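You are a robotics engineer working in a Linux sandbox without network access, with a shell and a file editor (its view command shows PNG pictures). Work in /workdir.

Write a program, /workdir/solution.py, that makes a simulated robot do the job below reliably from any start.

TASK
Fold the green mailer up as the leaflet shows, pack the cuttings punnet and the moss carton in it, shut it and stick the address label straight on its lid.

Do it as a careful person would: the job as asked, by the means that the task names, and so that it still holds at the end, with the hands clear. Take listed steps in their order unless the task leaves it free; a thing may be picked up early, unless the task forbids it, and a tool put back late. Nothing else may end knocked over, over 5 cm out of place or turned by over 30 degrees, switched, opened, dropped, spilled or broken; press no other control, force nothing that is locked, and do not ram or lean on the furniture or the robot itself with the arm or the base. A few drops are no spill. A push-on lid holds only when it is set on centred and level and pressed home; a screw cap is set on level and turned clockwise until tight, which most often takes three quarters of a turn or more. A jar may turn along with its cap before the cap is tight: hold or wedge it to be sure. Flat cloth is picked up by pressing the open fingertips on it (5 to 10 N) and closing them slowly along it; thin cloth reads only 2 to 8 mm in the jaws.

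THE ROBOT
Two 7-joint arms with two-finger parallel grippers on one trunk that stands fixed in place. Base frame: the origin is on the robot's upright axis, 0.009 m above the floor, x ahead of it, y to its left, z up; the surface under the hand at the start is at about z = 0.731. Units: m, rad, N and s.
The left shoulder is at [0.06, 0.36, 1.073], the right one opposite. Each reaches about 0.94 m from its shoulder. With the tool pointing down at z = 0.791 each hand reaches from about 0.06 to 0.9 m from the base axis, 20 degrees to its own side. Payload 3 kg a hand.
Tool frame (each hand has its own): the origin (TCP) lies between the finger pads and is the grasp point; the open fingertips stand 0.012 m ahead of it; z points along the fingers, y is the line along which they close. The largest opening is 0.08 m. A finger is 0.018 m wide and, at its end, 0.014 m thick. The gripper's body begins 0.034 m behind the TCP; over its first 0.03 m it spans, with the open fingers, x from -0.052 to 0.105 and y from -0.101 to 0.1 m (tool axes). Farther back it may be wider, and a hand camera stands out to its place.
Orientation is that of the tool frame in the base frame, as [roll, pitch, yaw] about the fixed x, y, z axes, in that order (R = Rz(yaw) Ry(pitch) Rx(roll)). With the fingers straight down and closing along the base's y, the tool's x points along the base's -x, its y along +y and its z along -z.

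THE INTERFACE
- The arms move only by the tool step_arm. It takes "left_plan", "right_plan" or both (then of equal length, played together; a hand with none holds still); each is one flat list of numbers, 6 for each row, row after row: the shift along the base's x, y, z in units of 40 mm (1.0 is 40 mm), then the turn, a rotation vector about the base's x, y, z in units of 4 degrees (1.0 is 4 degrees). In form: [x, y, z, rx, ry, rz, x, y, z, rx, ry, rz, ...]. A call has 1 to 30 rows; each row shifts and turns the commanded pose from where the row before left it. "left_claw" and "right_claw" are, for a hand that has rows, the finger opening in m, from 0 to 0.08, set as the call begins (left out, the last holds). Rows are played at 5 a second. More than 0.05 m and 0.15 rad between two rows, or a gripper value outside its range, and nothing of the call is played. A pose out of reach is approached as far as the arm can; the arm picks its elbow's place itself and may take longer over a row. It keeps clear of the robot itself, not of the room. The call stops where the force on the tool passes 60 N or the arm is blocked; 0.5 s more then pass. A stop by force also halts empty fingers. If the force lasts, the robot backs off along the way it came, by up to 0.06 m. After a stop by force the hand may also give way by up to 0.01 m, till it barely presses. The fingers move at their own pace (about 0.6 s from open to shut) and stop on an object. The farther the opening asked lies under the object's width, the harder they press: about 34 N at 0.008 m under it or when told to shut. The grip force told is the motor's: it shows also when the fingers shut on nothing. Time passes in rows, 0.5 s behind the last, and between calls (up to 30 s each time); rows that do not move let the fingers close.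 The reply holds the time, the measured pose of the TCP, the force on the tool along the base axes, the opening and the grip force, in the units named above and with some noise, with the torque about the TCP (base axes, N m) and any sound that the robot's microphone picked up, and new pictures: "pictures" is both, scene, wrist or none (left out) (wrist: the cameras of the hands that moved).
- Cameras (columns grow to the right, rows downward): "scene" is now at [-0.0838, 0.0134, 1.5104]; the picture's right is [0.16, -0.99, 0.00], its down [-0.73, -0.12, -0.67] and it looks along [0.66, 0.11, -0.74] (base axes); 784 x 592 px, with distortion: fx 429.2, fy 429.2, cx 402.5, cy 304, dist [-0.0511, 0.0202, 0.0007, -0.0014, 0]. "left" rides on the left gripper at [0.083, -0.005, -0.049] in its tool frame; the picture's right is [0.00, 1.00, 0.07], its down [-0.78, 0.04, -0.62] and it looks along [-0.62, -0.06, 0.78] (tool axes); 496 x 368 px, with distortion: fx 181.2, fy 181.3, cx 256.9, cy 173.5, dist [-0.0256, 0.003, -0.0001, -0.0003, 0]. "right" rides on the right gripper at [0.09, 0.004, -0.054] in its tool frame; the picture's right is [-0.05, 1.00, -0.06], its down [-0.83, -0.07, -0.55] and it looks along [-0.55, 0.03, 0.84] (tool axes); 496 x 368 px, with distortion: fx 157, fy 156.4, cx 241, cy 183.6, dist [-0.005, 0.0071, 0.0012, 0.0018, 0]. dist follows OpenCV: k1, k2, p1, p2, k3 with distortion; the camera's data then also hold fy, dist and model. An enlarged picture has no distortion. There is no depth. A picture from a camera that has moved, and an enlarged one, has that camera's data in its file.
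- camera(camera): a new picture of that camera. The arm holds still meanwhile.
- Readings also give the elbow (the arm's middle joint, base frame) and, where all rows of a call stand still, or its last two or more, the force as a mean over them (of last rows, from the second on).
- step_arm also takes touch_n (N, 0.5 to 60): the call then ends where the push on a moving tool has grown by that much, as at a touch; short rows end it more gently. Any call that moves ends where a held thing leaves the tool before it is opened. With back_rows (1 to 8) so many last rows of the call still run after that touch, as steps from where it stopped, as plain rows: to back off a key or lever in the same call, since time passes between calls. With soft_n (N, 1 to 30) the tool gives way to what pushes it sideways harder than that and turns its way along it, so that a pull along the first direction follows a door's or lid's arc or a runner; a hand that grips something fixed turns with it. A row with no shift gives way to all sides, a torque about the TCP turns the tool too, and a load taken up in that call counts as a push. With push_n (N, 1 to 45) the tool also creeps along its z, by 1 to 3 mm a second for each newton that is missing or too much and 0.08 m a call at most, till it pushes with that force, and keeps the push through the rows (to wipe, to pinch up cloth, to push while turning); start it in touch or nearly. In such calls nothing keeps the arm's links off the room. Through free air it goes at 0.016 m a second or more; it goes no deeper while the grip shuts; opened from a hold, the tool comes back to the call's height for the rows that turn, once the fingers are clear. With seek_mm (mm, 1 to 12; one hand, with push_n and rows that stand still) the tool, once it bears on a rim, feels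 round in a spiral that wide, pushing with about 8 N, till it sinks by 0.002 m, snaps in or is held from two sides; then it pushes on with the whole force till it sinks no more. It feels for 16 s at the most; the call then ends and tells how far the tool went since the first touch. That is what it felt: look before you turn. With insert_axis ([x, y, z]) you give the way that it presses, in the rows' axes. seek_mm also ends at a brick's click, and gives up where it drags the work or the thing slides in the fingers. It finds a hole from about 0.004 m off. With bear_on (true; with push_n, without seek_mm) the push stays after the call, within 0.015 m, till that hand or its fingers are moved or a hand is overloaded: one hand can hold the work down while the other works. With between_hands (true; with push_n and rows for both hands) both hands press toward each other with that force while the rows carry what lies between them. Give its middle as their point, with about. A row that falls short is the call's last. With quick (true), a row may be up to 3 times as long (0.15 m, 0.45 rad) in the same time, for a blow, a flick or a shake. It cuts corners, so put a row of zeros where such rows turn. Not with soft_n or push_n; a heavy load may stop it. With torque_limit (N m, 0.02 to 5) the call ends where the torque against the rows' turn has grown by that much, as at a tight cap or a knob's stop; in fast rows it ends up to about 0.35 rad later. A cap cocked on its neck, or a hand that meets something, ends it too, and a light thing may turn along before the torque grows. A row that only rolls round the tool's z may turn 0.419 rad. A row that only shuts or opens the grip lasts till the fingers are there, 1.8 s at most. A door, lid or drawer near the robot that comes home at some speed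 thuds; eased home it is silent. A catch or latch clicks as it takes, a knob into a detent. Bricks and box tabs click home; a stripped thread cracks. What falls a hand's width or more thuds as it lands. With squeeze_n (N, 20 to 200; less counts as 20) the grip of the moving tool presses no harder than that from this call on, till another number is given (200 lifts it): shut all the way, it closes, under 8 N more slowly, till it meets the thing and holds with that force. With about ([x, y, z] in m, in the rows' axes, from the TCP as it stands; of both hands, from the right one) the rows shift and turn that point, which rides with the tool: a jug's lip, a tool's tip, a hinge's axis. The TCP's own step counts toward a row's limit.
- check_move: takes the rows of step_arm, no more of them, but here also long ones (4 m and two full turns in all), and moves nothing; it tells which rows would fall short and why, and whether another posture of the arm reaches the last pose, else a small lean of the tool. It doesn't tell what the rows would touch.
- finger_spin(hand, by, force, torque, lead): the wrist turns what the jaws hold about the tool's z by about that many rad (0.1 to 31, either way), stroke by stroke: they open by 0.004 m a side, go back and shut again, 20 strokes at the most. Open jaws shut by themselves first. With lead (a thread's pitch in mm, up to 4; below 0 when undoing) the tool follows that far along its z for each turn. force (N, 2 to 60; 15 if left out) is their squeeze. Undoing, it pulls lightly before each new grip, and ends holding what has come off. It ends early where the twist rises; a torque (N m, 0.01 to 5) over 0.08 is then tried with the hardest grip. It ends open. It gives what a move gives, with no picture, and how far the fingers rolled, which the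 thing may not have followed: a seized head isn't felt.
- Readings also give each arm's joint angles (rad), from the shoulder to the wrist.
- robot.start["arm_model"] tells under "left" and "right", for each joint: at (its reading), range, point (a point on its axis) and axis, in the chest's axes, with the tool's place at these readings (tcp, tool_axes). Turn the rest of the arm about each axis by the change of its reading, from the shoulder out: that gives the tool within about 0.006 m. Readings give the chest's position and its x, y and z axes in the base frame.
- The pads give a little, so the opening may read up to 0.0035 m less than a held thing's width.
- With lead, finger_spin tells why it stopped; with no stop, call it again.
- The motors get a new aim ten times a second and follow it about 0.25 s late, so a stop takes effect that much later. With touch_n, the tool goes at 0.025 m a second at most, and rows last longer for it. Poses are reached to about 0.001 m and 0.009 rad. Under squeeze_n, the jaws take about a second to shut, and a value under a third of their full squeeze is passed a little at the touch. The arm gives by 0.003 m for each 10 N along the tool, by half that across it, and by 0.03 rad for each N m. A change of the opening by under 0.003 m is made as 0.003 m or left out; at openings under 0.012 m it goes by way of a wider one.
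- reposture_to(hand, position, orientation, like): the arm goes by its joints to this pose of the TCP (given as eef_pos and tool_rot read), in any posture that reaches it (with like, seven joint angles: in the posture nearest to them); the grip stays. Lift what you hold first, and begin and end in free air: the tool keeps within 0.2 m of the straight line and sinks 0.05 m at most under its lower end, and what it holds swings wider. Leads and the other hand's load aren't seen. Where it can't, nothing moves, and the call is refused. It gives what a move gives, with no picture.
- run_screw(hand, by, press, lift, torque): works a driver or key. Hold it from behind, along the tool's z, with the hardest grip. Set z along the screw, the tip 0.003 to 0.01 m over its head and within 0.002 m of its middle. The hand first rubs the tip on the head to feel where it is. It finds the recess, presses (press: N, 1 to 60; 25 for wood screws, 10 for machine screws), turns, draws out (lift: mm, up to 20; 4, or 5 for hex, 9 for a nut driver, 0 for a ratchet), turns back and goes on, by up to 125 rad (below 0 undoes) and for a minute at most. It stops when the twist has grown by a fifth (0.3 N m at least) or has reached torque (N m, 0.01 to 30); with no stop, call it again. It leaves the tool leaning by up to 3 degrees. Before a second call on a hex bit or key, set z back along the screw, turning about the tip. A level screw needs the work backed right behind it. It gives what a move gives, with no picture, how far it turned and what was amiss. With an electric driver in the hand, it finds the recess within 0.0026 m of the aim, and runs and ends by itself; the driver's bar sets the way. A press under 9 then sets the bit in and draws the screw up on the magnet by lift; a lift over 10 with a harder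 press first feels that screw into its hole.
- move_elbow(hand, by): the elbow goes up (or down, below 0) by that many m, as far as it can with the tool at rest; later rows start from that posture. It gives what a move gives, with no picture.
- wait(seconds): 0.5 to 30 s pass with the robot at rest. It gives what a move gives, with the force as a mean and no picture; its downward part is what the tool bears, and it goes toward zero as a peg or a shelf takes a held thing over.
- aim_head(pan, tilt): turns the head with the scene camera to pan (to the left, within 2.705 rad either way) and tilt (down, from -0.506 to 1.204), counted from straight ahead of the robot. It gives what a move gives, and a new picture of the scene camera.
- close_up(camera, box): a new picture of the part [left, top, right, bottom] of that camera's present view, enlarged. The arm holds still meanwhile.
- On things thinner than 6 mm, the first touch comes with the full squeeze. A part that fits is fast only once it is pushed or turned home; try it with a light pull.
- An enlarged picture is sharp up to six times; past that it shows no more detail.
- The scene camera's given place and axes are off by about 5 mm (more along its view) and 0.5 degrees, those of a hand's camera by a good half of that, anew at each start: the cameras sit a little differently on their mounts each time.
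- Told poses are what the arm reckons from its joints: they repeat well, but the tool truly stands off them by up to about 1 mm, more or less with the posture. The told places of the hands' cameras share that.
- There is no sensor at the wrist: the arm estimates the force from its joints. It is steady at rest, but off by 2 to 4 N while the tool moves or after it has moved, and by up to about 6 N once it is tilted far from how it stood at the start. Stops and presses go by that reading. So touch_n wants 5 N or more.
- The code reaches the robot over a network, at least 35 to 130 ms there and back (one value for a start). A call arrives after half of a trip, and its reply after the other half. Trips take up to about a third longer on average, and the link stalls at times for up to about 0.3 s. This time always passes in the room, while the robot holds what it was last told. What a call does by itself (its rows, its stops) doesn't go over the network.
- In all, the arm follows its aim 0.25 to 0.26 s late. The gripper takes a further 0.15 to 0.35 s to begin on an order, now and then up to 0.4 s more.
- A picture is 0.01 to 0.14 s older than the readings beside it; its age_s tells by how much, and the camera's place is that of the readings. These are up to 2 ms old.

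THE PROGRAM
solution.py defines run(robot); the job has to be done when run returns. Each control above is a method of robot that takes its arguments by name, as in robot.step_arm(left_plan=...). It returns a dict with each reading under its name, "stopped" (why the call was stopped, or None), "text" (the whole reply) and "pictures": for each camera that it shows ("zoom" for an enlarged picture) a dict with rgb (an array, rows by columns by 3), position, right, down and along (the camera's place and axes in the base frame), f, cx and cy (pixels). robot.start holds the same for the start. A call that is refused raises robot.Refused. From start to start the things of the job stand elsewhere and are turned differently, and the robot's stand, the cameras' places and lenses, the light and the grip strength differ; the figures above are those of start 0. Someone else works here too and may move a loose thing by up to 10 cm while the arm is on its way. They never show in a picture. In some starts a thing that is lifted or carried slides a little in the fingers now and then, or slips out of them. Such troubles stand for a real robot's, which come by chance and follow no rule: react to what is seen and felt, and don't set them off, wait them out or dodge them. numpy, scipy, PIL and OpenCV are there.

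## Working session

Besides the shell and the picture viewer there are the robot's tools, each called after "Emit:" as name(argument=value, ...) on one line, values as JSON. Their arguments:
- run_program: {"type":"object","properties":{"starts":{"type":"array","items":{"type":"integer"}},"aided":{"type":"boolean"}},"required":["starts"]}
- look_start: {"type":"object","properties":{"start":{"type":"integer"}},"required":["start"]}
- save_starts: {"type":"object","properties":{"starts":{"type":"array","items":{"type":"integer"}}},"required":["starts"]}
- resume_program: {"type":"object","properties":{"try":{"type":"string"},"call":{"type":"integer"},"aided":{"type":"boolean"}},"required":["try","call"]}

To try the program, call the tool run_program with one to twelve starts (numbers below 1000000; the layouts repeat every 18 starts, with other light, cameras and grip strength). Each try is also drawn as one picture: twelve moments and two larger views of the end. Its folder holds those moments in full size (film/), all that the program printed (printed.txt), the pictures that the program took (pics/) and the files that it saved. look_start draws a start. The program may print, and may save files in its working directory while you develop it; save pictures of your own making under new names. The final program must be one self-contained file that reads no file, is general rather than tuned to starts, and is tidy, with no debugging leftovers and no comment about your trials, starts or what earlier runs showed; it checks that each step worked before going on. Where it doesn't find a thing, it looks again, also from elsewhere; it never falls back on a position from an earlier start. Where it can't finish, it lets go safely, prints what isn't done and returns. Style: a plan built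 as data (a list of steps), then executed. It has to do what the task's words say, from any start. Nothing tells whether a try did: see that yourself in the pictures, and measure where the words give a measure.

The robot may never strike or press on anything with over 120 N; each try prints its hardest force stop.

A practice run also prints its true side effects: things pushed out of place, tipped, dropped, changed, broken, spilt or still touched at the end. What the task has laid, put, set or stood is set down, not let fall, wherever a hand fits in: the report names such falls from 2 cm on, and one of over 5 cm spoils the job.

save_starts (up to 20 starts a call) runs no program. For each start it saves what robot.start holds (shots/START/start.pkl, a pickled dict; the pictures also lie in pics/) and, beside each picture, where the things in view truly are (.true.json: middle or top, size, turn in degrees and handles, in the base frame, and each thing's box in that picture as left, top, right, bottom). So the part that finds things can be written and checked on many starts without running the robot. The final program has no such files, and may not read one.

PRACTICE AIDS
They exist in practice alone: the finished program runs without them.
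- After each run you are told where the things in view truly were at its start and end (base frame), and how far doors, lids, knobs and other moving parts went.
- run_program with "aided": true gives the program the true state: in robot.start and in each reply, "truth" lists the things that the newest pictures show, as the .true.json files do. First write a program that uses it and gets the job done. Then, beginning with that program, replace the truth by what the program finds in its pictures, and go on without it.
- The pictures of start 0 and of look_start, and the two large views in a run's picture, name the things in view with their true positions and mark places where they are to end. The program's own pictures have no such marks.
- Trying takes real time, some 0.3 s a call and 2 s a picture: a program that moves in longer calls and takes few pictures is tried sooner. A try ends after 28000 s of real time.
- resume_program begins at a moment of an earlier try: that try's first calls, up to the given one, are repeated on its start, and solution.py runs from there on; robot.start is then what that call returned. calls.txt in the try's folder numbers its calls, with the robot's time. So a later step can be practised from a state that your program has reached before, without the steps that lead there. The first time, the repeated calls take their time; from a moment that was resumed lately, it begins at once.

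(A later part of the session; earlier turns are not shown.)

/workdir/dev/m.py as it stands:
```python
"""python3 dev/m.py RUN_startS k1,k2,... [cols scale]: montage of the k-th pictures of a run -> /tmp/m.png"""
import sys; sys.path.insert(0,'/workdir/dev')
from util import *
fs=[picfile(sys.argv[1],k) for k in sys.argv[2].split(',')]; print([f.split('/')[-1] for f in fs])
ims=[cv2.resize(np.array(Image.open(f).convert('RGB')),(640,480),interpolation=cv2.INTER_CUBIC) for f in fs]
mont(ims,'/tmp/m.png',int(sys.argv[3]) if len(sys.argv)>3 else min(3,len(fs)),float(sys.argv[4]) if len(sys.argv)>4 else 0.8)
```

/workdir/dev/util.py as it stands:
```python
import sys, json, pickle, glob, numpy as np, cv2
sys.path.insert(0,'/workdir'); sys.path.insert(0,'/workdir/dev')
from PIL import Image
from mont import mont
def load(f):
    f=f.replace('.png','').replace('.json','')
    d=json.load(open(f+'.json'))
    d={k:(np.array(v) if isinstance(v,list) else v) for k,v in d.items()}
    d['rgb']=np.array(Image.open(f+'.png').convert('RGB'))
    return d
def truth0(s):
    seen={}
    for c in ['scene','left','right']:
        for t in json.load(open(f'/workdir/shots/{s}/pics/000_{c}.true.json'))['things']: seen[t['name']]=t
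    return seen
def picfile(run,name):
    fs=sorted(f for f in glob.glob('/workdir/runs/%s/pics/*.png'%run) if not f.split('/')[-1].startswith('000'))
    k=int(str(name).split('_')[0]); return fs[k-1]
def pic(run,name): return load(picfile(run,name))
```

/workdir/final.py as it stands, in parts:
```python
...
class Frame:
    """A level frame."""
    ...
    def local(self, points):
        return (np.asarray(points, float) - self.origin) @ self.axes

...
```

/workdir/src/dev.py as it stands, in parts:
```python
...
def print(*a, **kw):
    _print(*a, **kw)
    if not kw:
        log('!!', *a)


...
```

View /tmp/m.png

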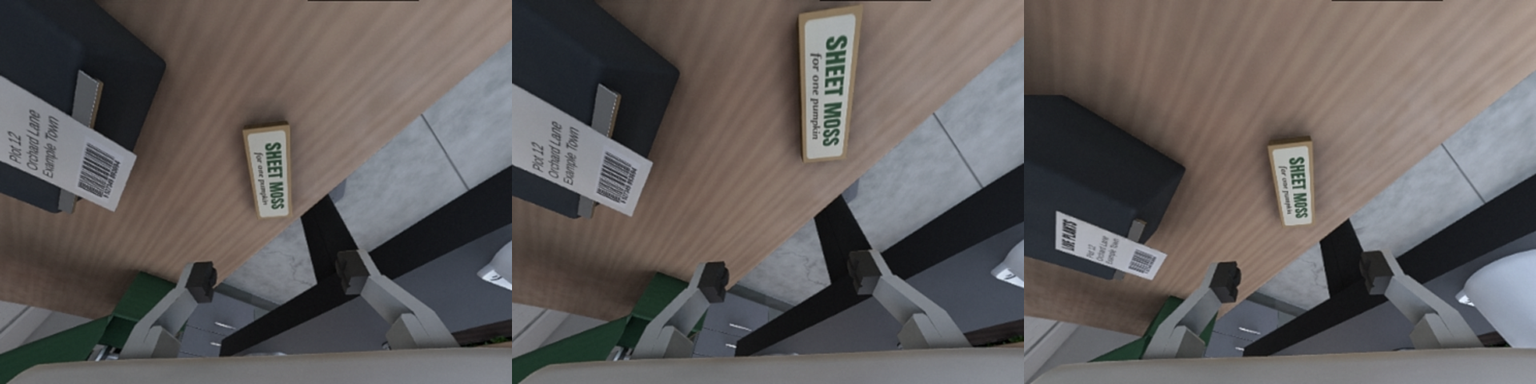

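```bash
cd /workdir; sed -n 50,70p runs/062_start140/calls.txt | tr '\n' ';'; python3 - <<'EOF'
import pickle,sys
sys.path[:0]=['/workdir','/workdir/dev']
from final import *
D=pickle.load(open('runs/062_start140/data.pkl','rb'))
s=[d for d in D if d['kind']=='state' and d['index']==4][0]['state']; t=Frame(*s['table']); print('\nstation',t.local(s['station'][0]).round(),s['station'], s['table'], s['places'])
for d in D:
    if d['kind']=='look' and d['n']<=130: print(d['n'],d['box'],t.local(d['box'][0]).round())
EOF
python3 dev/m.py 062_start140 13,19,20,22,25,31 3 0.8
```

```text
50 73.3 s camera;51 74.9 s step_arm;52 76.3 s step_arm;53 78.2 s step_arm;54 79.4 s step_arm;55 85.7 s step_arm;56 87.3 s step_arm;57 88.2 s step_arm;58 88.3 s camera;59 88.5 s camera;60 88.6 s camera;61 90.8 s step_arm;62 90.8 s camera;63 91.0 s camera;64 91.1 s camera;65 92.6 s step_arm;66 94.0 s step_arm;67 95.8 s step_arm;68 97.0 s step_arm;69 98.5 s step_arm;70 100.1 s step_arm;
station [250. 100.   0.] ([412.61, 360.18, 748.4], -87.6) ([261.26, 582.87, 748.4], -77.6) {'feeder': ([557.89, 46.27, 748.4], -89.6), 'punnet': ([569.05, -110.84, 748.4], -154.6), 'carton': ([432.51, 22.51, 748.4], -50.6)}
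50 ([447.18, 317.59, 748.4], -44.54) [299. 125.   0.]
60 ([412.61, 360.18, 748.4], -87.6) [250. 100.   0.]
64 ([416.24, 354.56, 748.4], -77.3) [256. 102.   0.]
81 ([415.98, 355.11, 748.4], -77.46) [256. 102.   0.]
100 ([416.4, 355.19, 748.4], -80.22) [256. 103.   0.]
104 ([416.08, 354.53, 748.4], -83.5) [256. 102.   0.]
114 ([412.61, 360.18, 748.4], -87.6) [250. 100.   0.]
['058_scene.png', '074_scene.png', '075_left.png', '095_scene.png', '117_scene.png', '132_scene.png']
```

View /tmp/m.png

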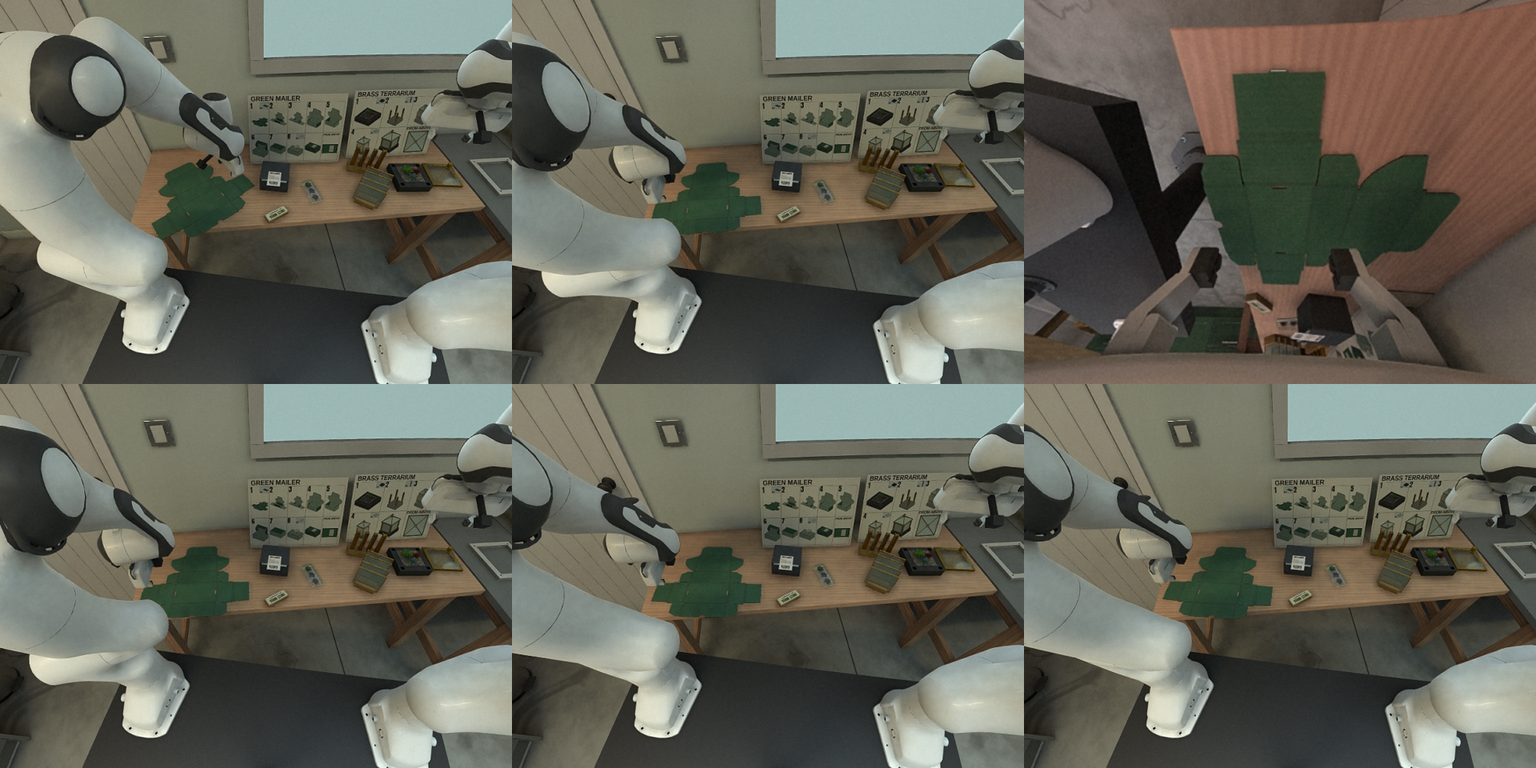

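```bash
cd /workdir && ls && wc -l src/*.py
```

```text
build.sh
dev
final.py
joints.txt
mont.py
pics
runs
shots
solution.py
src
src_v1
start0
  210 src/a_motion.py
  314 src/b_vision.py
   79 src/c_bench.py
  326 src/d_job.py
  204 src/dev.py
  615 src/e_steps.py
   79 src/f_plan.py
    0 src/x_test.py
 1827 total
```

```bash
cd /workdir && cat src/a_motion.py
```

```text
"""Fold the mailer, pack the punnet and the carton in it, shut it and label it.

Lengths are in mm and angles in degrees; the robot's own units appear only where it is called.
The mailer's frame has its origin under the middle of the base, x to the right and y toward the lid.
A hand's pose is the middle of its fingertips' ends, with the tool's axes.
"""
import heapq
import itertools
import re
from collections import namedtuple

import cv2
import numpy as np
from scipy import ndimage
from scipy.optimize import least_squares
from scipy.spatial.transform import Rotation

HANDS = ('left', 'right')
SIDE = {'left': -1, 'right': 1}
OTHER = {'left': 'right', 'right': 'left'}
ROLL_MIDDLE, ROLL_RANGE = {'left': 125, 'right': -100}, 120
TIP_AHEAD = 12.0
FAST, STEADY, SLOW = 220, 60, 15


class Trouble(Exception):
    """A step did not have the effect that it should have."""


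# ---------------------------------------------------------------- geometry

def vec(*values):
    return np.array(values, float)


def unit(v):
    return np.asarray(v, float) / np.linalg.norm(v)


def heading(angle):
    return vec(np.cos(np.radians(angle)), np.sin(np.radians(angle)))


def azimuth(v):
    return np.degrees(np.arctan2(v[1], v[0]))


def wrapped(angle, middle=0, period=360):
    return (angle - middle + period / 2) % period + middle - period / 2


def turn(axis, angle):
    return Rotation.from_euler(axis, angle, degrees=True).as_matrix()


def spin(vector):
    return cv2.Rodrigues(np.radians(vec(*vector)))[0]


def spin_of(matrix):
    return Rotation.from_matrix(matrix).as_rotvec(degrees=True)


def sweep(first, last, step=6):
    return np.linspace(first, last, int(abs(last - first) / step) + 2)


def tool(camera, lean_x=0, lean_y=0):
    """Axes of a tool that points down, its camera at this azimuth and its wrist leaning toward +x and +y."""
    return turn('x', -lean_y) @ turn('y', lean_x) @ turn('z', camera) @ np.diag([1.0, -1.0, -1.0])


def upright(hand, axes):
    """The same tool with its lean taken out, as far as the wrist can roll."""
    camera = azimuth(Rotation.align_vectors([[0, 0, -1]], [axes[:, 2]])[0].apply(axes[:, 0].copy()))
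    return tool(ROLL_MIDDLE[hand] + np.clip(wrapped(camera - ROLL_MIDDLE[hand], -40 * SIDE[hand]), -ROLL_RANGE, ROLL_RANGE))


def shifted(pose, by):
    return pose[0] + by, pose[1]


def raised(pose, by):
    return shifted(pose, vec(0, 0, by))


def backed(pose, by):
    return shifted(pose, -by * pose[1][:, 2])


class Frame:
    """A level frame."""

    def __init__(self, origin, yaw):
        self.origin, self.yaw = np.array(origin, float), float(yaw)
        self.axes = turn('z', self.yaw)

    def world(self, points):
        return self.origin + np.asarray(points, float) @ self.axes.T

    def local(self, points):
        return (np.asarray(points, float) - self.origin) @ self.axes

    def pose(self, x, y, z, axes):
        return self.world([x, y, z]), self.axes @ axes

    def moved(self, x=0, y=0, z=0, yaw=0):
        return Frame(self.world([x, y, z]), self.yaw + yaw)


# ---------------------------------------------------------------- the arms

class Arms:
    """Moves the hands through poses and keeps track of where they are aimed."""

    def __init__(self, robot, readings):
        self.robot, self.readings = robot, readings
        self.heard, self.pace = '', 1
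        self.resync()

    def resync(self):
        self.aim = {hand: self.pose(hand) for hand in HANDS}

    def pose(self, hand):
        axes = Rotation.from_euler('xyz', self.readings[hand + '_tool_rot']).as_matrix()
        return 1000 * vec(*self.readings[hand + '_eef_pos']) + TIP_AHEAD * axes[:, 2], axes

    def opening(self, hand):
        return 1000 * self.readings[hand + '_opening']

    def wait(self, seconds):
        self.readings = self.robot.wait(seconds=seconds)

    def rows(self, paths, speed):
        """Cuts the hands' paths into rows, so that they pass their poses together."""
        poses = {hand: [self.aim[hand]] for hand in paths}
        row_length, row_turn = min(speed, FAST * self.pace) / 5, 8 * self.pace
        for i in range(max(map(len, paths.values()))):
            legs = {}
            for hand, path in paths.items():
                (place, axes), goal = poses[hand][-1], path[min(i, len(path) - 1)]
                legs[hand] = place, axes, goal[0] - place, spin_of(goal[1] @ axes.T)
            count = max(max(np.linalg.norm(shift) / row_length, np.linalg.norm(twist) / row_turn, 0.1)
                        for _, _, shift, twist in legs.values())
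            for part in np.linspace(0, 1, int(np.ceil(count - 1e-6)) + 1)[1:]:
                for hand, (place, axes, shift, twist) in legs.items():
                    poses[hand].append((place + part * shift, spin(part * twist) @ axes))
        return poses

    def move(self, paths, speed=FAST, jaws=None, carrying=False, **options):
        """Plays the paths. Tells whether a touch ended them; any stop also ends the other hand's press."""
        while any(paths.values()):
            poses = self.rows(paths, speed)
            call = {hand + '_claw': opening / 1000 for hand, opening in (jaws or {}).items()}
            for hand in paths:
                part = [backed(pose, TIP_AHEAD) for pose in poses[hand][:31]]
                call[hand + '_plan'] = [float(value) for a, b in zip(part, part[1:])
                                        for value in (*(b[0] - a[0]) / 40, *spin_of(b[1] @ a[1].T) / 4)]
            self.readings = self.robot.step_arm(**call, **options)
            self.aim.update({hand: poses[hand][:31][-1] for hand in paths})
            stop, text, played = self.readings['stopped'], self.readings['text'], 31
            self.heard += text + '\n'
            if stop:
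                self.resync()
                if 'left the tool' in stop and not carrying:
                    row = re.search(r'row (\d+)', stop)
                    played = int(row.group(1)) if row else len(part) - 1
                elif 'touch_n' in options and 'limit' not in stop and 'left the tool' not in stop:
                    return True
                else:
                    raise Trouble(stop)
            short = re.search(r'(\w+) hand out of reach.*?\(row (\d+): (.*?); short by (\S+) m and (\S+) rad', text)
            if short:
                hand, row, reason, metres, radians = short.groups()
                played = int(row) + 1
                self.aim.update({each: poses[each][played - 1] for each in paths}, **{hand: self.pose(hand)})
                if float(metres) > 0.008 or float(radians) > 0.08:
                    raise Trouble('the %s hand falls short, as %s' % (hand, reason))
            paths = {hand: poses[hand][played:] for hand in paths}
        return False

    def go(self, hand, *path, speed=FAST, jaws=None, **options):
        return self.move({hand: path}, speed, None if jaws is None else {hand: jaws}, **options)

    def grip(self, hand, opening, **options):
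        self.go(hand, *[self.aim[hand]] * 4, jaws=opening, **options)
        return self.opening(hand)

    def flight(self, hand, goal):
        """A straight path between upright poses on which the wrist rolls the way round that its joint allows."""
        ends = [np.r_[place, wrapped(azimuth(axes[:, 0]), ROLL_MIDDLE[hand])] for place, axes in (self.aim[hand], goal)]
        change = ends[1] - ends[0]
        count = int(max(np.linalg.norm(change[:3]) / 43, abs(change[3]) / 7.9)) + 2
        return [(end[:3], tool(end[3])) for end in np.linspace(*ends, count)[1:]]

    def untwist(self, hand):
        """Brings the elbow back over the line from the shoulder to the hand, if it has wandered off."""
        joints = vec(*self.readings[hand + '_joint angles'])
        if abs(joints[2]) > 0.7 or abs(joints[4]) > 0.7:
            like = [joints[0] + joints[2], 0.2, 0, joints[3], 0, 0.7, joints[6] + joints[4]]
            place, axes = backed(self.aim[hand], TIP_AHEAD)
            self.readings = self.robot.reposture_to(hand=hand, position=(place / 1000).tolist(), like=like,
                                                    orientation=Rotation.from_matrix(axes).as_euler('xyz').tolist())
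            self.aim[hand] = self.pose(hand)

    def touch_down(self, hand, depth):
        """Lowers the hand till it touches something, and gives its pose there."""
        if not self.go(hand, raised(self.aim[hand], -depth), speed=10, touch_n=6):
            raise Trouble('the %s hand felt nothing under it' % hand)
        return self.pose(hand)
```

```bash
cd /workdir && cat src/d_job.py src/f_plan.py
```

```text
# ---------------------------------------------------------------- the state of the job

FINGER = 13.3
FRONT = -90
LONG_CREASES = ('front wall', 'back wall', 'lid', 'tuck flap')
SHOULDER = {'left': Frame([60, 360, 1073], 0), 'right': Frame([60, -360, 1073], 0)}
EASY_REACH = 750
WITHIN_REACH = Frame([560, 0, 735], 0), (340, 640)


def outward(hand):
    """The azimuth of the mailer's end on this hand's side."""
    return 90 - 90 * SIDE[hand]


def relaxed(hand, place, axes):
    """The upright pose nearest to this one in which the arm is not stretched."""
    out = (place - SHOULDER[hand].origin) * [1, 1, 0]
    return place - max(0, np.linalg.norm(out) - EASY_REACH) * unit(out), upright(hand, axes)


class Job:
    """What is known of the table, of the things on it, of the mailer's creases and of how a hand holds the mailer."""

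    def __init__(self, robot):
        self.robot, self.arms, self.eyes = robot, Arms(robot, robot.start), Eyes(robot)
        self.box = self.bench = self.station = self.packing = self.hold = None
        self.angles = dict.fromkeys(list(PANELS)[1:], 0.0)
        self.places = {}

    def shapes(self, *names):
        return [(self.places[name], outline) for name in names for outline, _ in LOOKS[name].shapes]

    def stretch(self, hand):
        """How much this hand has to lean toward its shoulder to reach the mailer, from 0 to 1."""
        return np.interp(gap(self.box, SHOULDER[hand]), [660, 760], [0, 1])

    def park(self, hand, camera=None, jaws=None):
        """Takes the hand up and out to its own side of the mailer, upright, and rolls it there for what it does next."""
        arms, box = self.arms, self.box
        x, y, z = box.local(arms.aim[hand][0])
        out = relaxed(hand, box.world([SIDE[hand] * max(SIDE[hand] * x, 250), y, max(z, 150)]), arms.aim[hand][1])
        arms.go(hand, raised(arms.aim[hand], max(0, 110 - z)), out)
        goal = box.pose(SIDE[hand] * 250, 0, 150, tool(outward(hand) if camera is None else camera))
        arms.go(hand, *arms.flight(hand, goal), jaws=jaws)
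        arms.untwist(hand)

    def stand_aside(self, *hands):
        """Lifts the hands out of each other's way and out of the scene camera's view of the table."""
        for hand in hands:
            place, axes = self.arms.aim[hand]
            self.arms.go(hand, relaxed(hand, vec(*place[:2], max(place[2], 1000)), axes))
            self.arms.go(hand, *self.arms.flight(hand, (vec(500, -SIDE[hand] * 440, 1110), tool(180))), jaws=80)
            self.arms.untwist(hand)

    def let_go(self, hand):
        """Opens the fingers if they may be on the card, and draws them back."""
        arms = self.arms
        if 1 < arms.opening(hand) and (arms.opening(hand) < 20 or arms.readings[hand + '_grasp_force'] > 5):
            arms.grip(hand, min(arms.opening(hand) + 25, 80))
        clear = raised(arms.pose(hand), 5)
        arms.go(hand, clear, backed(clear, 42), speed=STEADY)

    def take_hold(self, how=None, hand=None):
        """Has this hand hold the mailer in this way, or no hand at all."""
        if self.hold and self.hold != (how, hand):
            holder, self.hold = self.hold[1], None
            self.let_go(holder)
        if how and not self.hold:
            how(self, hand)
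            self.hold = how, hand

    def views(self, area):
        """Pictures of the area: from the head as it stands, from the head turned to it, and from a hand above it."""
        yield self.eyes.take('scene')
        x, y, z = area.origin - self.eyes.take('scene').place
        self.robot.aim_head(pan=float(np.arctan2(y, x)), tilt=float(min(np.arctan2(-z, np.hypot(x, y)), 1.2)))
        yield self.eyes.take('scene')
        hand = 'left' if area.origin[1] >= 0 else 'right'
        self.stand_aside(*HANDS)
        self.arms.go(hand, *self.arms.flight(hand, (area.origin + [-60, 0, 330], tool(180))))
        picture = self.eyes.take(hand)
        self.stand_aside(hand)
        yield picture

    def search(self, name, area, extent):
        for picture in self.views(area):
            place = self.eyes.find(picture, name, area, extent)
            if place:
                return place
        raise Trouble('the %s is nowhere to be seen' % name)

    def search_table(self, name):
        self.places[name] = self.search(name, self.bench.frame.moved(600, 180), (400, 175))

    def look(self, worked=None, states=({},)):
        """Measures the mailer's place and creases.

        worked gives the range in which to seek each crease that was just bent, and states the ways in which
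        several creases may stand together.
        """
        eyes, pictures = self.eyes, [self.eyes.take(camera) for camera in CAMERAS]
        box, angles = self.box, dict(self.angles)
        for stride in (0, 20):
            for step in (stride, stride / 2, stride / 4) if stride else ():
                steps = np.arange(-6, 7) * step
                for moves in (grid(steps, steps).reshape(-1, 2), np.outer(steps, [0, 0, 0, 1 / 3])):
                    box = max((box.moved(*move) for move in moves), key=lambda frame: eyes.cover(pictures, frame, angles))
            angles = max(({**angles, **state} for state in states), key=lambda bends: eyes.cover(pictures, box, bends))
            for crease, ends in 2 * list((worked or {}).items()):
                angles = max(({**angles, crease: angle} for angle in sweep(*ends, 3)),
                             key=lambda bends: eyes.cover(pictures, box, bends) + eyes.cut(pictures, box, bends, crease))
            leeway = {'frame': (6, 6, 0.01, 3), **{crease: 1.5 + abs(angle) / 30 for crease, angle in angles.items()}}
            frame, fitted, agreement = eyes.fit(pictures, box, angles, leeway)
            if agreement > 0.4:
                self.box, self.angles = frame, {**angles, **{crease: fitted[crease] for crease in LONG_CREASES}}
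                return
        raise Trouble('the mailer does not look as it should')

    def check(self, crease, least, most=180):
        if not least <= self.angles[crease] <= most:
            raise Trouble('the %s stands at %.0f degrees' % (crease, self.angles[crease]))


# ---------------------------------------------------------------- getting ready

ITEMS = ('punnet', 'carton')
BLANK = rim(*[panel[3] for panel in PANELS.values()])
OPEN_BOX = [oblong(-92, 92, -56, 56), oblong(-82, 82, 0, 175)]
OPEN_FINGERS = rim(oblong(-11, 11, -54, 54))


def survey(job):
    """Finds the mailer, feels the table's height through it, and maps the table with what stands on it."""
    arms, eyes = job.arms, job.eyes
    job.stand_aside(*HANDS)
    box = job.search('mailer', *WITHIN_REACH)
    pictures = [eyes.take('scene')]
    box, _, _ = eyes.fit(pictures, box, job.angles, {'frame': (20, 20, 5, 3)})
    for camera in (215, 35):
        arms.go('left', *arms.flight('left', (box.world([0, 30, 170]), tool(camera))))
        pictures.append(eyes.take('left'))
    box, _, _ = eyes.fit(pictures, box, job.angles, {'frame': (20, 20, 15, 3)})
    arms.go('left', (box.world([0, 30, 18]), tool(camera)), jaws=40)
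    box = Frame([*box.origin[:2], arms.touch_down('left', 35)[0][2] - CARD], box.yaw)
    job.stand_aside('left')
    job.box, _, agreement = eyes.fit(pictures, box, job.angles, {'frame': (10, 10, 0.01, 2)}, calibrate=True)
    if agreement < 0.5:
        raise Trouble('the pictures of the flat mailer do not agree')
    table = eyes.table(pictures[0], job.box.world([0, 40, 0]))
    job.places = {name: job.search(name, table.moved(650, 180), (350, 175)) for name in ('feeder', *ITEMS)}
    job.bench = Bench(eyes, eyes.take('scene'), table, {'mailer': job.box, **job.places})


def choose_places(job):
    """Picks where to fold, with the front wall over the table's edge, and where to pack, within the right hand's reach."""
    bench = job.bench
    high, low = bench.clearance(job.shapes('feeder')), bench.clearance(job.shapes('feeder', *ITEMS))
    presses, low_reach, open_box = oblong(-162, 162, -42, 42), rim(*LOW_REACH), rim(*OPEN_BOX)

    def merit(frame):
        overhang = 114.5 - bench.inset(frame, [(62, 0)])[0]
        cramp = min(gap(frame.moved(x, -45), SHOULDER['left']) for x in (-70, -160, -250))
        stretch = gap(frame.moved(80, -20), SHOULDER['right'])
        musts = high(frame, HIGH_REACH) - 12, bench.inset(frame, presses).min() - 16, overhang - 24, 775 - stretch
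        return (10 * np.minimum(musts, 0).sum() + 2 * min(cramp, 320) + 0.4 * min(low(frame, low_reach), 8)
                - 0.3 * max(stretch, 590) - abs(frame.yaw - bench.frame.yaw) - 0.5 * abs(overhang - 38))

    job.station = job.packing = max((bench.frame.moved(x, y, 0, yaw) for x in range(165, 340, 5)
                                     for y in range(64, 104, 4) for yaw in range(-10, 6, 2)), key=merit)
    while gap(job.packing, SHOULDER['right']) > 690:
        further = job.packing.moved(5)
        if high(further, open_box) < 15 or bench.inset(further, OPEN_BOX[0]).min() < -15:
            break
        job.packing = further


def best_grip(room, place, rolls, offsets):
    """Where on a thing (x, y, z, yaw in its frame) the right hand has most room for its body; the first roll is preferred."""
    def merit(grip):
        hand = place.moved(*grip)
        strain = abs(hand.yaw - ROLL_MIDDLE['right'])
        return (min(room(hand, HAND_BODY), 16) - abs(grip[0]) / 5 - abs(wrapped(grip[3] - rolls[0], 0, 180)) / 10
                - strain / 100 - 10 * max(0, strain - ROLL_RANGE))

    return max(((x, 0, 0, wrapped(place.yaw + roll + flip, ROLL_MIDDLE['right']) - place.yaw)
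                for x in offsets for roll in rolls for flip in (0, 180)), key=merit)


def grasp_frame(room, place):
    return place.moved(*best_grip(room, place, [0], range(-20, 21, 5)))


def hover(job, name, over):
    """Brings the right hand above the thing till its camera shows the thing there; over gives the hand's frame."""
    arms = job.arms
    for _ in range(5):
        expected = job.places[name]
        above = over(expected).pose(0, 0, 100, tool(0))
        arms.go('right', raised(arms.aim['right'], max(0, above[0][2] - arms.aim['right'][0][2])), jaws=76)
        arms.go('right', *arms.flight('right', above))
        found = job.eyes.find(job.eyes.take('right'), name, expected, (120, 120))
        if found is None:
            job.stand_aside('right')
            job.search_table(name)
        else:
            job.places[name] = found
            if gap(found, expected) < 15:
                return found
    raise Trouble('the %s is not where it was seen' % name)


def slide(job, hand, frames, height, press, jaws):
    """Presses the open fingertips on a flat thing of this height and takes it through these frames, or till it sticks."""
    arms, room = job.arms, job.bench.clearance(job.shapes('feeder'))

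    def touching(frame):
        """Close by the feeder, the hand leans away from it."""
        lean = np.interp(room(frame, HAND_BODY), [-8, 4], [-18, 0]) * np.sign(frame.local(job.places['feeder'].origin)[0])
        return frame.pose(0, 0, height + 9 * abs(heading(lean)[1]), tool(0, lean))

    poses = [touching(frame) for frame in frames]
    arms.go(hand, *arms.flight(hand, frames[0].pose(0, 0, 120, tool(0))), raised(poses[0], 50), jaws=jaws)
    arms.go(hand, raised(poses[0], 8), speed=STEADY)
    depth = poses[0][0][2] - arms.touch_down(hand, 20)[0][2] + press
    arms.go(hand, raised(poses[0], -depth), speed=SLOW)
    arms.go(hand, *[raised(pose, -depth) for pose in poses], speed=STEADY / 2, touch_n=5 + 5 * press)
    arms.go(hand, raised(arms.aim[hand], 55), speed=STEADY)
    arms.go(hand, frames[-1].pose(0, 0, 130, tool(0)))


def make_room(job, name, flat=True):
    """Slides the thing to the nearest place that is open to the hand, and out of the folding's way while the mailer is flat."""
    bench, outline = job.bench, rim(LOOKS[name].shapes[0][0])
    feeder, others = job.shapes('feeder'), job.shapes('feeder', *(set(ITEMS) - {name}))
    box = [(job.packing if flat else job.box, part) for part in OPEN_BOX]
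    high_now = high_later = bench.clearance(feeder + box)
    low_now = low_later = beside = bench.clearance(others + box)
    if flat:
        high_now, beside = bench.clearance(feeder), bench.clearance(others)
        low_now = bench.clearance(others + [(job.box, panel[3]) for panel in PANELS.values()])
        low_later = bench.clearance(others + box + [(job.station, part) for part in LOW_REACH])

    def room(place):
        grasp = grasp_frame(high_later, place)
        return min(high_later(grasp, HAND_BODY) - 6, beside(grasp, OPEN_FINGERS), low_later(place, outline),
                   bench.inset(place, outline).min() + 10)

    def pressing(place):
        return best_grip(high_now, place, *(([90, 0], [0]) if flat else ([90, 0, 45, 135], [0, -25, 25])))

    def toll(place, grip):
        hand = place.moved(*grip)
        tight = min(low_now(place, outline), high_now(hand, HAND_BODY), bench.inset(place, outline).min() + 10)
        return max(0, 10 - tight) + max(0, abs(hand.yaw - ROLL_MIDDLE['right']) - ROLL_RANGE)

    for _ in range(7):
        if room(job.places[name]) >= 0:
            return
        start = hover(job, name, lambda place: place.moved(*pressing(place)))
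        grip = pressing(start)
        places = route(start, lambda place: toll(place, grip), lambda place: 10 - room(place), 10, 5)
        jaws = 56 if abs(heading(grip[3])[1]) > 0.9 and not grip[0] else 14
        slide(job, 'right', [place.moved(*grip) for place in places], LOOKS[name].height, 3, jaws)
        job.places[name] = places[-1]
        hover(job, name, lambda place: place.moved(*pressing(place)))
    raise Trouble('the %s does not slide out of the way' % name)


def bring_to_edge(job):
    """Turns and slides the flat mailer to the folding place, stroke by stroke, pressing on one of its outer walls."""
    arms, bench, station = job.arms, job.bench, job.station
    high, low = bench.clearance(job.shapes('feeder')), bench.clearance(job.shapes('feeder', *ITEMS))

    def toll(frame, grip):
        hand = frame.moved(*grip)
        tight = min(low(frame, BLANK), high(hand, HAND_BODY) - 5, bench.inset(hand, OPEN_FINGERS).min())
        return max(0, 15 - tight) + max(0, -30 - bench.inset(frame, BLANK).min()) / 50

    def find_again():
        try:
            job.look()
        except Trouble:
            job.stand_aside('left')
            job.box = job.search('mailer', job.box, (300, 300))

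    job.stand_aside('right')
    for _ in range(20):
        box, by = job.box, wrapped(station.yaw - job.box.yaw)
        if astray(box, station) < 6:
            return
        x = min((-120, 120), key=lambda wall: abs(bench.frame.local(box.world([wall, 0, 0]))[1] - 160) + wall / 20)
        grip = x, 0, 0, wrapped(box.yaw, ROLL_MIDDLE['left'] - np.clip(by / 2, -30, 30), 180) - box.yaw
        arms.go('left', *arms.flight('left', box.moved(*grip).pose(0, 0, 130, tool(0))))
        find_again()
        if astray(job.box, box) > 8:
            continue
        places = route(box, lambda frame: toll(frame, grip), lambda frame: 1.3 * (astray(frame, station) - 18), 15, 6)
        hands = [place.moved(*grip) for place in (*places, Frame(station.origin, wrapped(station.yaw, places[-1].yaw)))]
        stroke = list(itertools.takewhile(
            lambda hand: abs(hand.yaw - ROLL_MIDDLE['left']) <= ROLL_RANGE and abs(hand.yaw - hands[0].yaw) <= 65, hands))
        slide(job, 'left', stroke, CARD, 6, 72)
        job.box = stroke[-1].moved(yaw=-grip[3]).moved(-x)
        find_again()
    raise Trouble('the flat mailer does not follow the fingers')


def tune_cameras(job):
    """Measures how the cameras sit, from views of the flat mailer at the folding place."""
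    arms, eyes, pictures = job.arms, job.eyes, []
    for camera in (35, 125, 215):
        arms.go('left', *arms.flight('left', (job.box.world([0, 30, 150]), tool(camera))), jaws=80)
        pictures.append(eyes.take('left'))
    job.stand_aside('left')
    pictures.append(eyes.take('scene'))
    for hand, camera in (('left', None), ('right', FRONT), ('right', None)):
        job.park(hand, camera)
        pictures.append(eyes.take(hand))
    errors = dict(eyes.errors)
    box, _, agreement = eyes.fit(pictures, job.box, job.angles, {'frame': (10, 10, 0.01, 2)}, calibrate=True)
    if agreement < 0.6:
        eyes.errors = errors
        raise Trouble('the pictures of the flat mailer do not agree')
    job.box = box


# ---------------------------------------------------------------- the plan

# A step: what it is called, what does it with which arguments, and how which hand holds the mailer meanwhile.
Step = namedtuple('Step', 'name action arguments hold', defaults=[(), ()])
PLAN = [
    Step('find the things', survey),
    Step('choose where to work', choose_places),
    Step('make room at the punnet', make_room, ['punnet']),
    Step('make room at the carton', make_room, ['carton']),
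    Step('bring the mailer to the edge', bring_to_edge),
    Step('tune the cameras', tune_cameras),
    Step('crease the front and back walls', crease_walls, ['right'], (hold_base, 'left')),
    Step('put the creased mailer in place', put_back, ['right'], (hold_flap, 'right')),
    Step('raise the back wall', raise_wall, ['left', 'back wall'], (hold_flap, 'right')),
    Step('raise the front wall', raise_wall, ['right', 'front wall'], (hold_flap, 'left')),
    Step('put the walled mailer in place', put_back, ['left'], (hold_flap, 'left')),
    Step('fold the right ears in', fold_ears, ['right'], (hold_flap, 'left')),
    Step('fold the left ears in', fold_ears, ['left'], (hold_flap, 'right')),
    Step('set the back wall upright', right_back_wall, ['left'], (hold_flap, 'right')),
    Step('roll the right wall in', roll_side, ['right'], (hold_front, 'left')),
    Step('roll the left wall in', roll_side, ['left'], (hold_front, 'right')),
    Step('fold the left wing', fold_wing, ['left'], (hold_front, 'right')),
    Step('put the box in place', put_back, ['right'], (hold_front, 'right')),
    Step('fold the right wing', fold_wing, ['right'], (hold_end, 'left')),
    Step('draw the box near', draw_near, ['left']),
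    Step('fold the tuck flap', open_lid, ['right'], (hold_end, 'left')),
    Step('pack the punnet', pack, ['right', 'punnet'], (hold_end, 'left')),
    Step('pack the carton', pack, ['right', 'carton'], (hold_end, 'left')),
    Step('shut the lid', shut_lid, ['right']),
    Step('set the box clear', set_clear, ['left']),
    Step('stick the label on', stick_label, ['left']),
    Step('press the label down', press_label, ['left']),
]
TRIES = 4


def withdraw(job):
    """Lets go of the mailer with the working hand, then with the holding one, and takes both out of the way.

    Before the folding has begun they go straight up, since the room beside the mailer is not known then.
    """
    hands = (OTHER[job.hold[1]], job.hold[1]) if job.hold else HANDS
    low = [hand for hand in hands if job.box and job.box.local(job.arms.aim[hand][0])[2] < 240]
    moves = [job.let_go, job.park] if job.hold or job.angles['front wall'] > 20 else [job.let_go]
    job.hold = None
    for move, hand in [*itertools.product(moves, low), *itertools.product([job.stand_aside], hands)]:
        try:
            move(hand)
        except (Trouble, job.robot.Refused) as trouble:
            print('The %s hand is hindered: %s' % (hand, trouble))


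def attempt(job, step):
    """Does the step. After a mishap the hands withdraw and begin it again, more slowly."""
    job.arms.pace, job.arms.heard = 1, ''
    for mishaps in range(TRIES):
        try:
            if mishaps and step.hold and hold_end not in step.hold:
                recover(job, *step.hold)
            job.take_hold(*step.hold)
            step.action(job, *step.arguments)
            return True
        except (Trouble, job.robot.Refused) as trouble:
            print('Could not %s: %s' % (step.name, trouble))
            job.arms.pace = 0.35
            withdraw(job)
    return False


def run(robot):
    job = Job(robot)
    for index, step in enumerate(PLAN):
        if not attempt(job, step):
            print('Not done: ' + ', '.join(left.name for left in PLAN[index:]) + '.')
            return
    job.stand_aside(*HANDS)
    print('The mailer is folded, packed, shut and labelled.')
```

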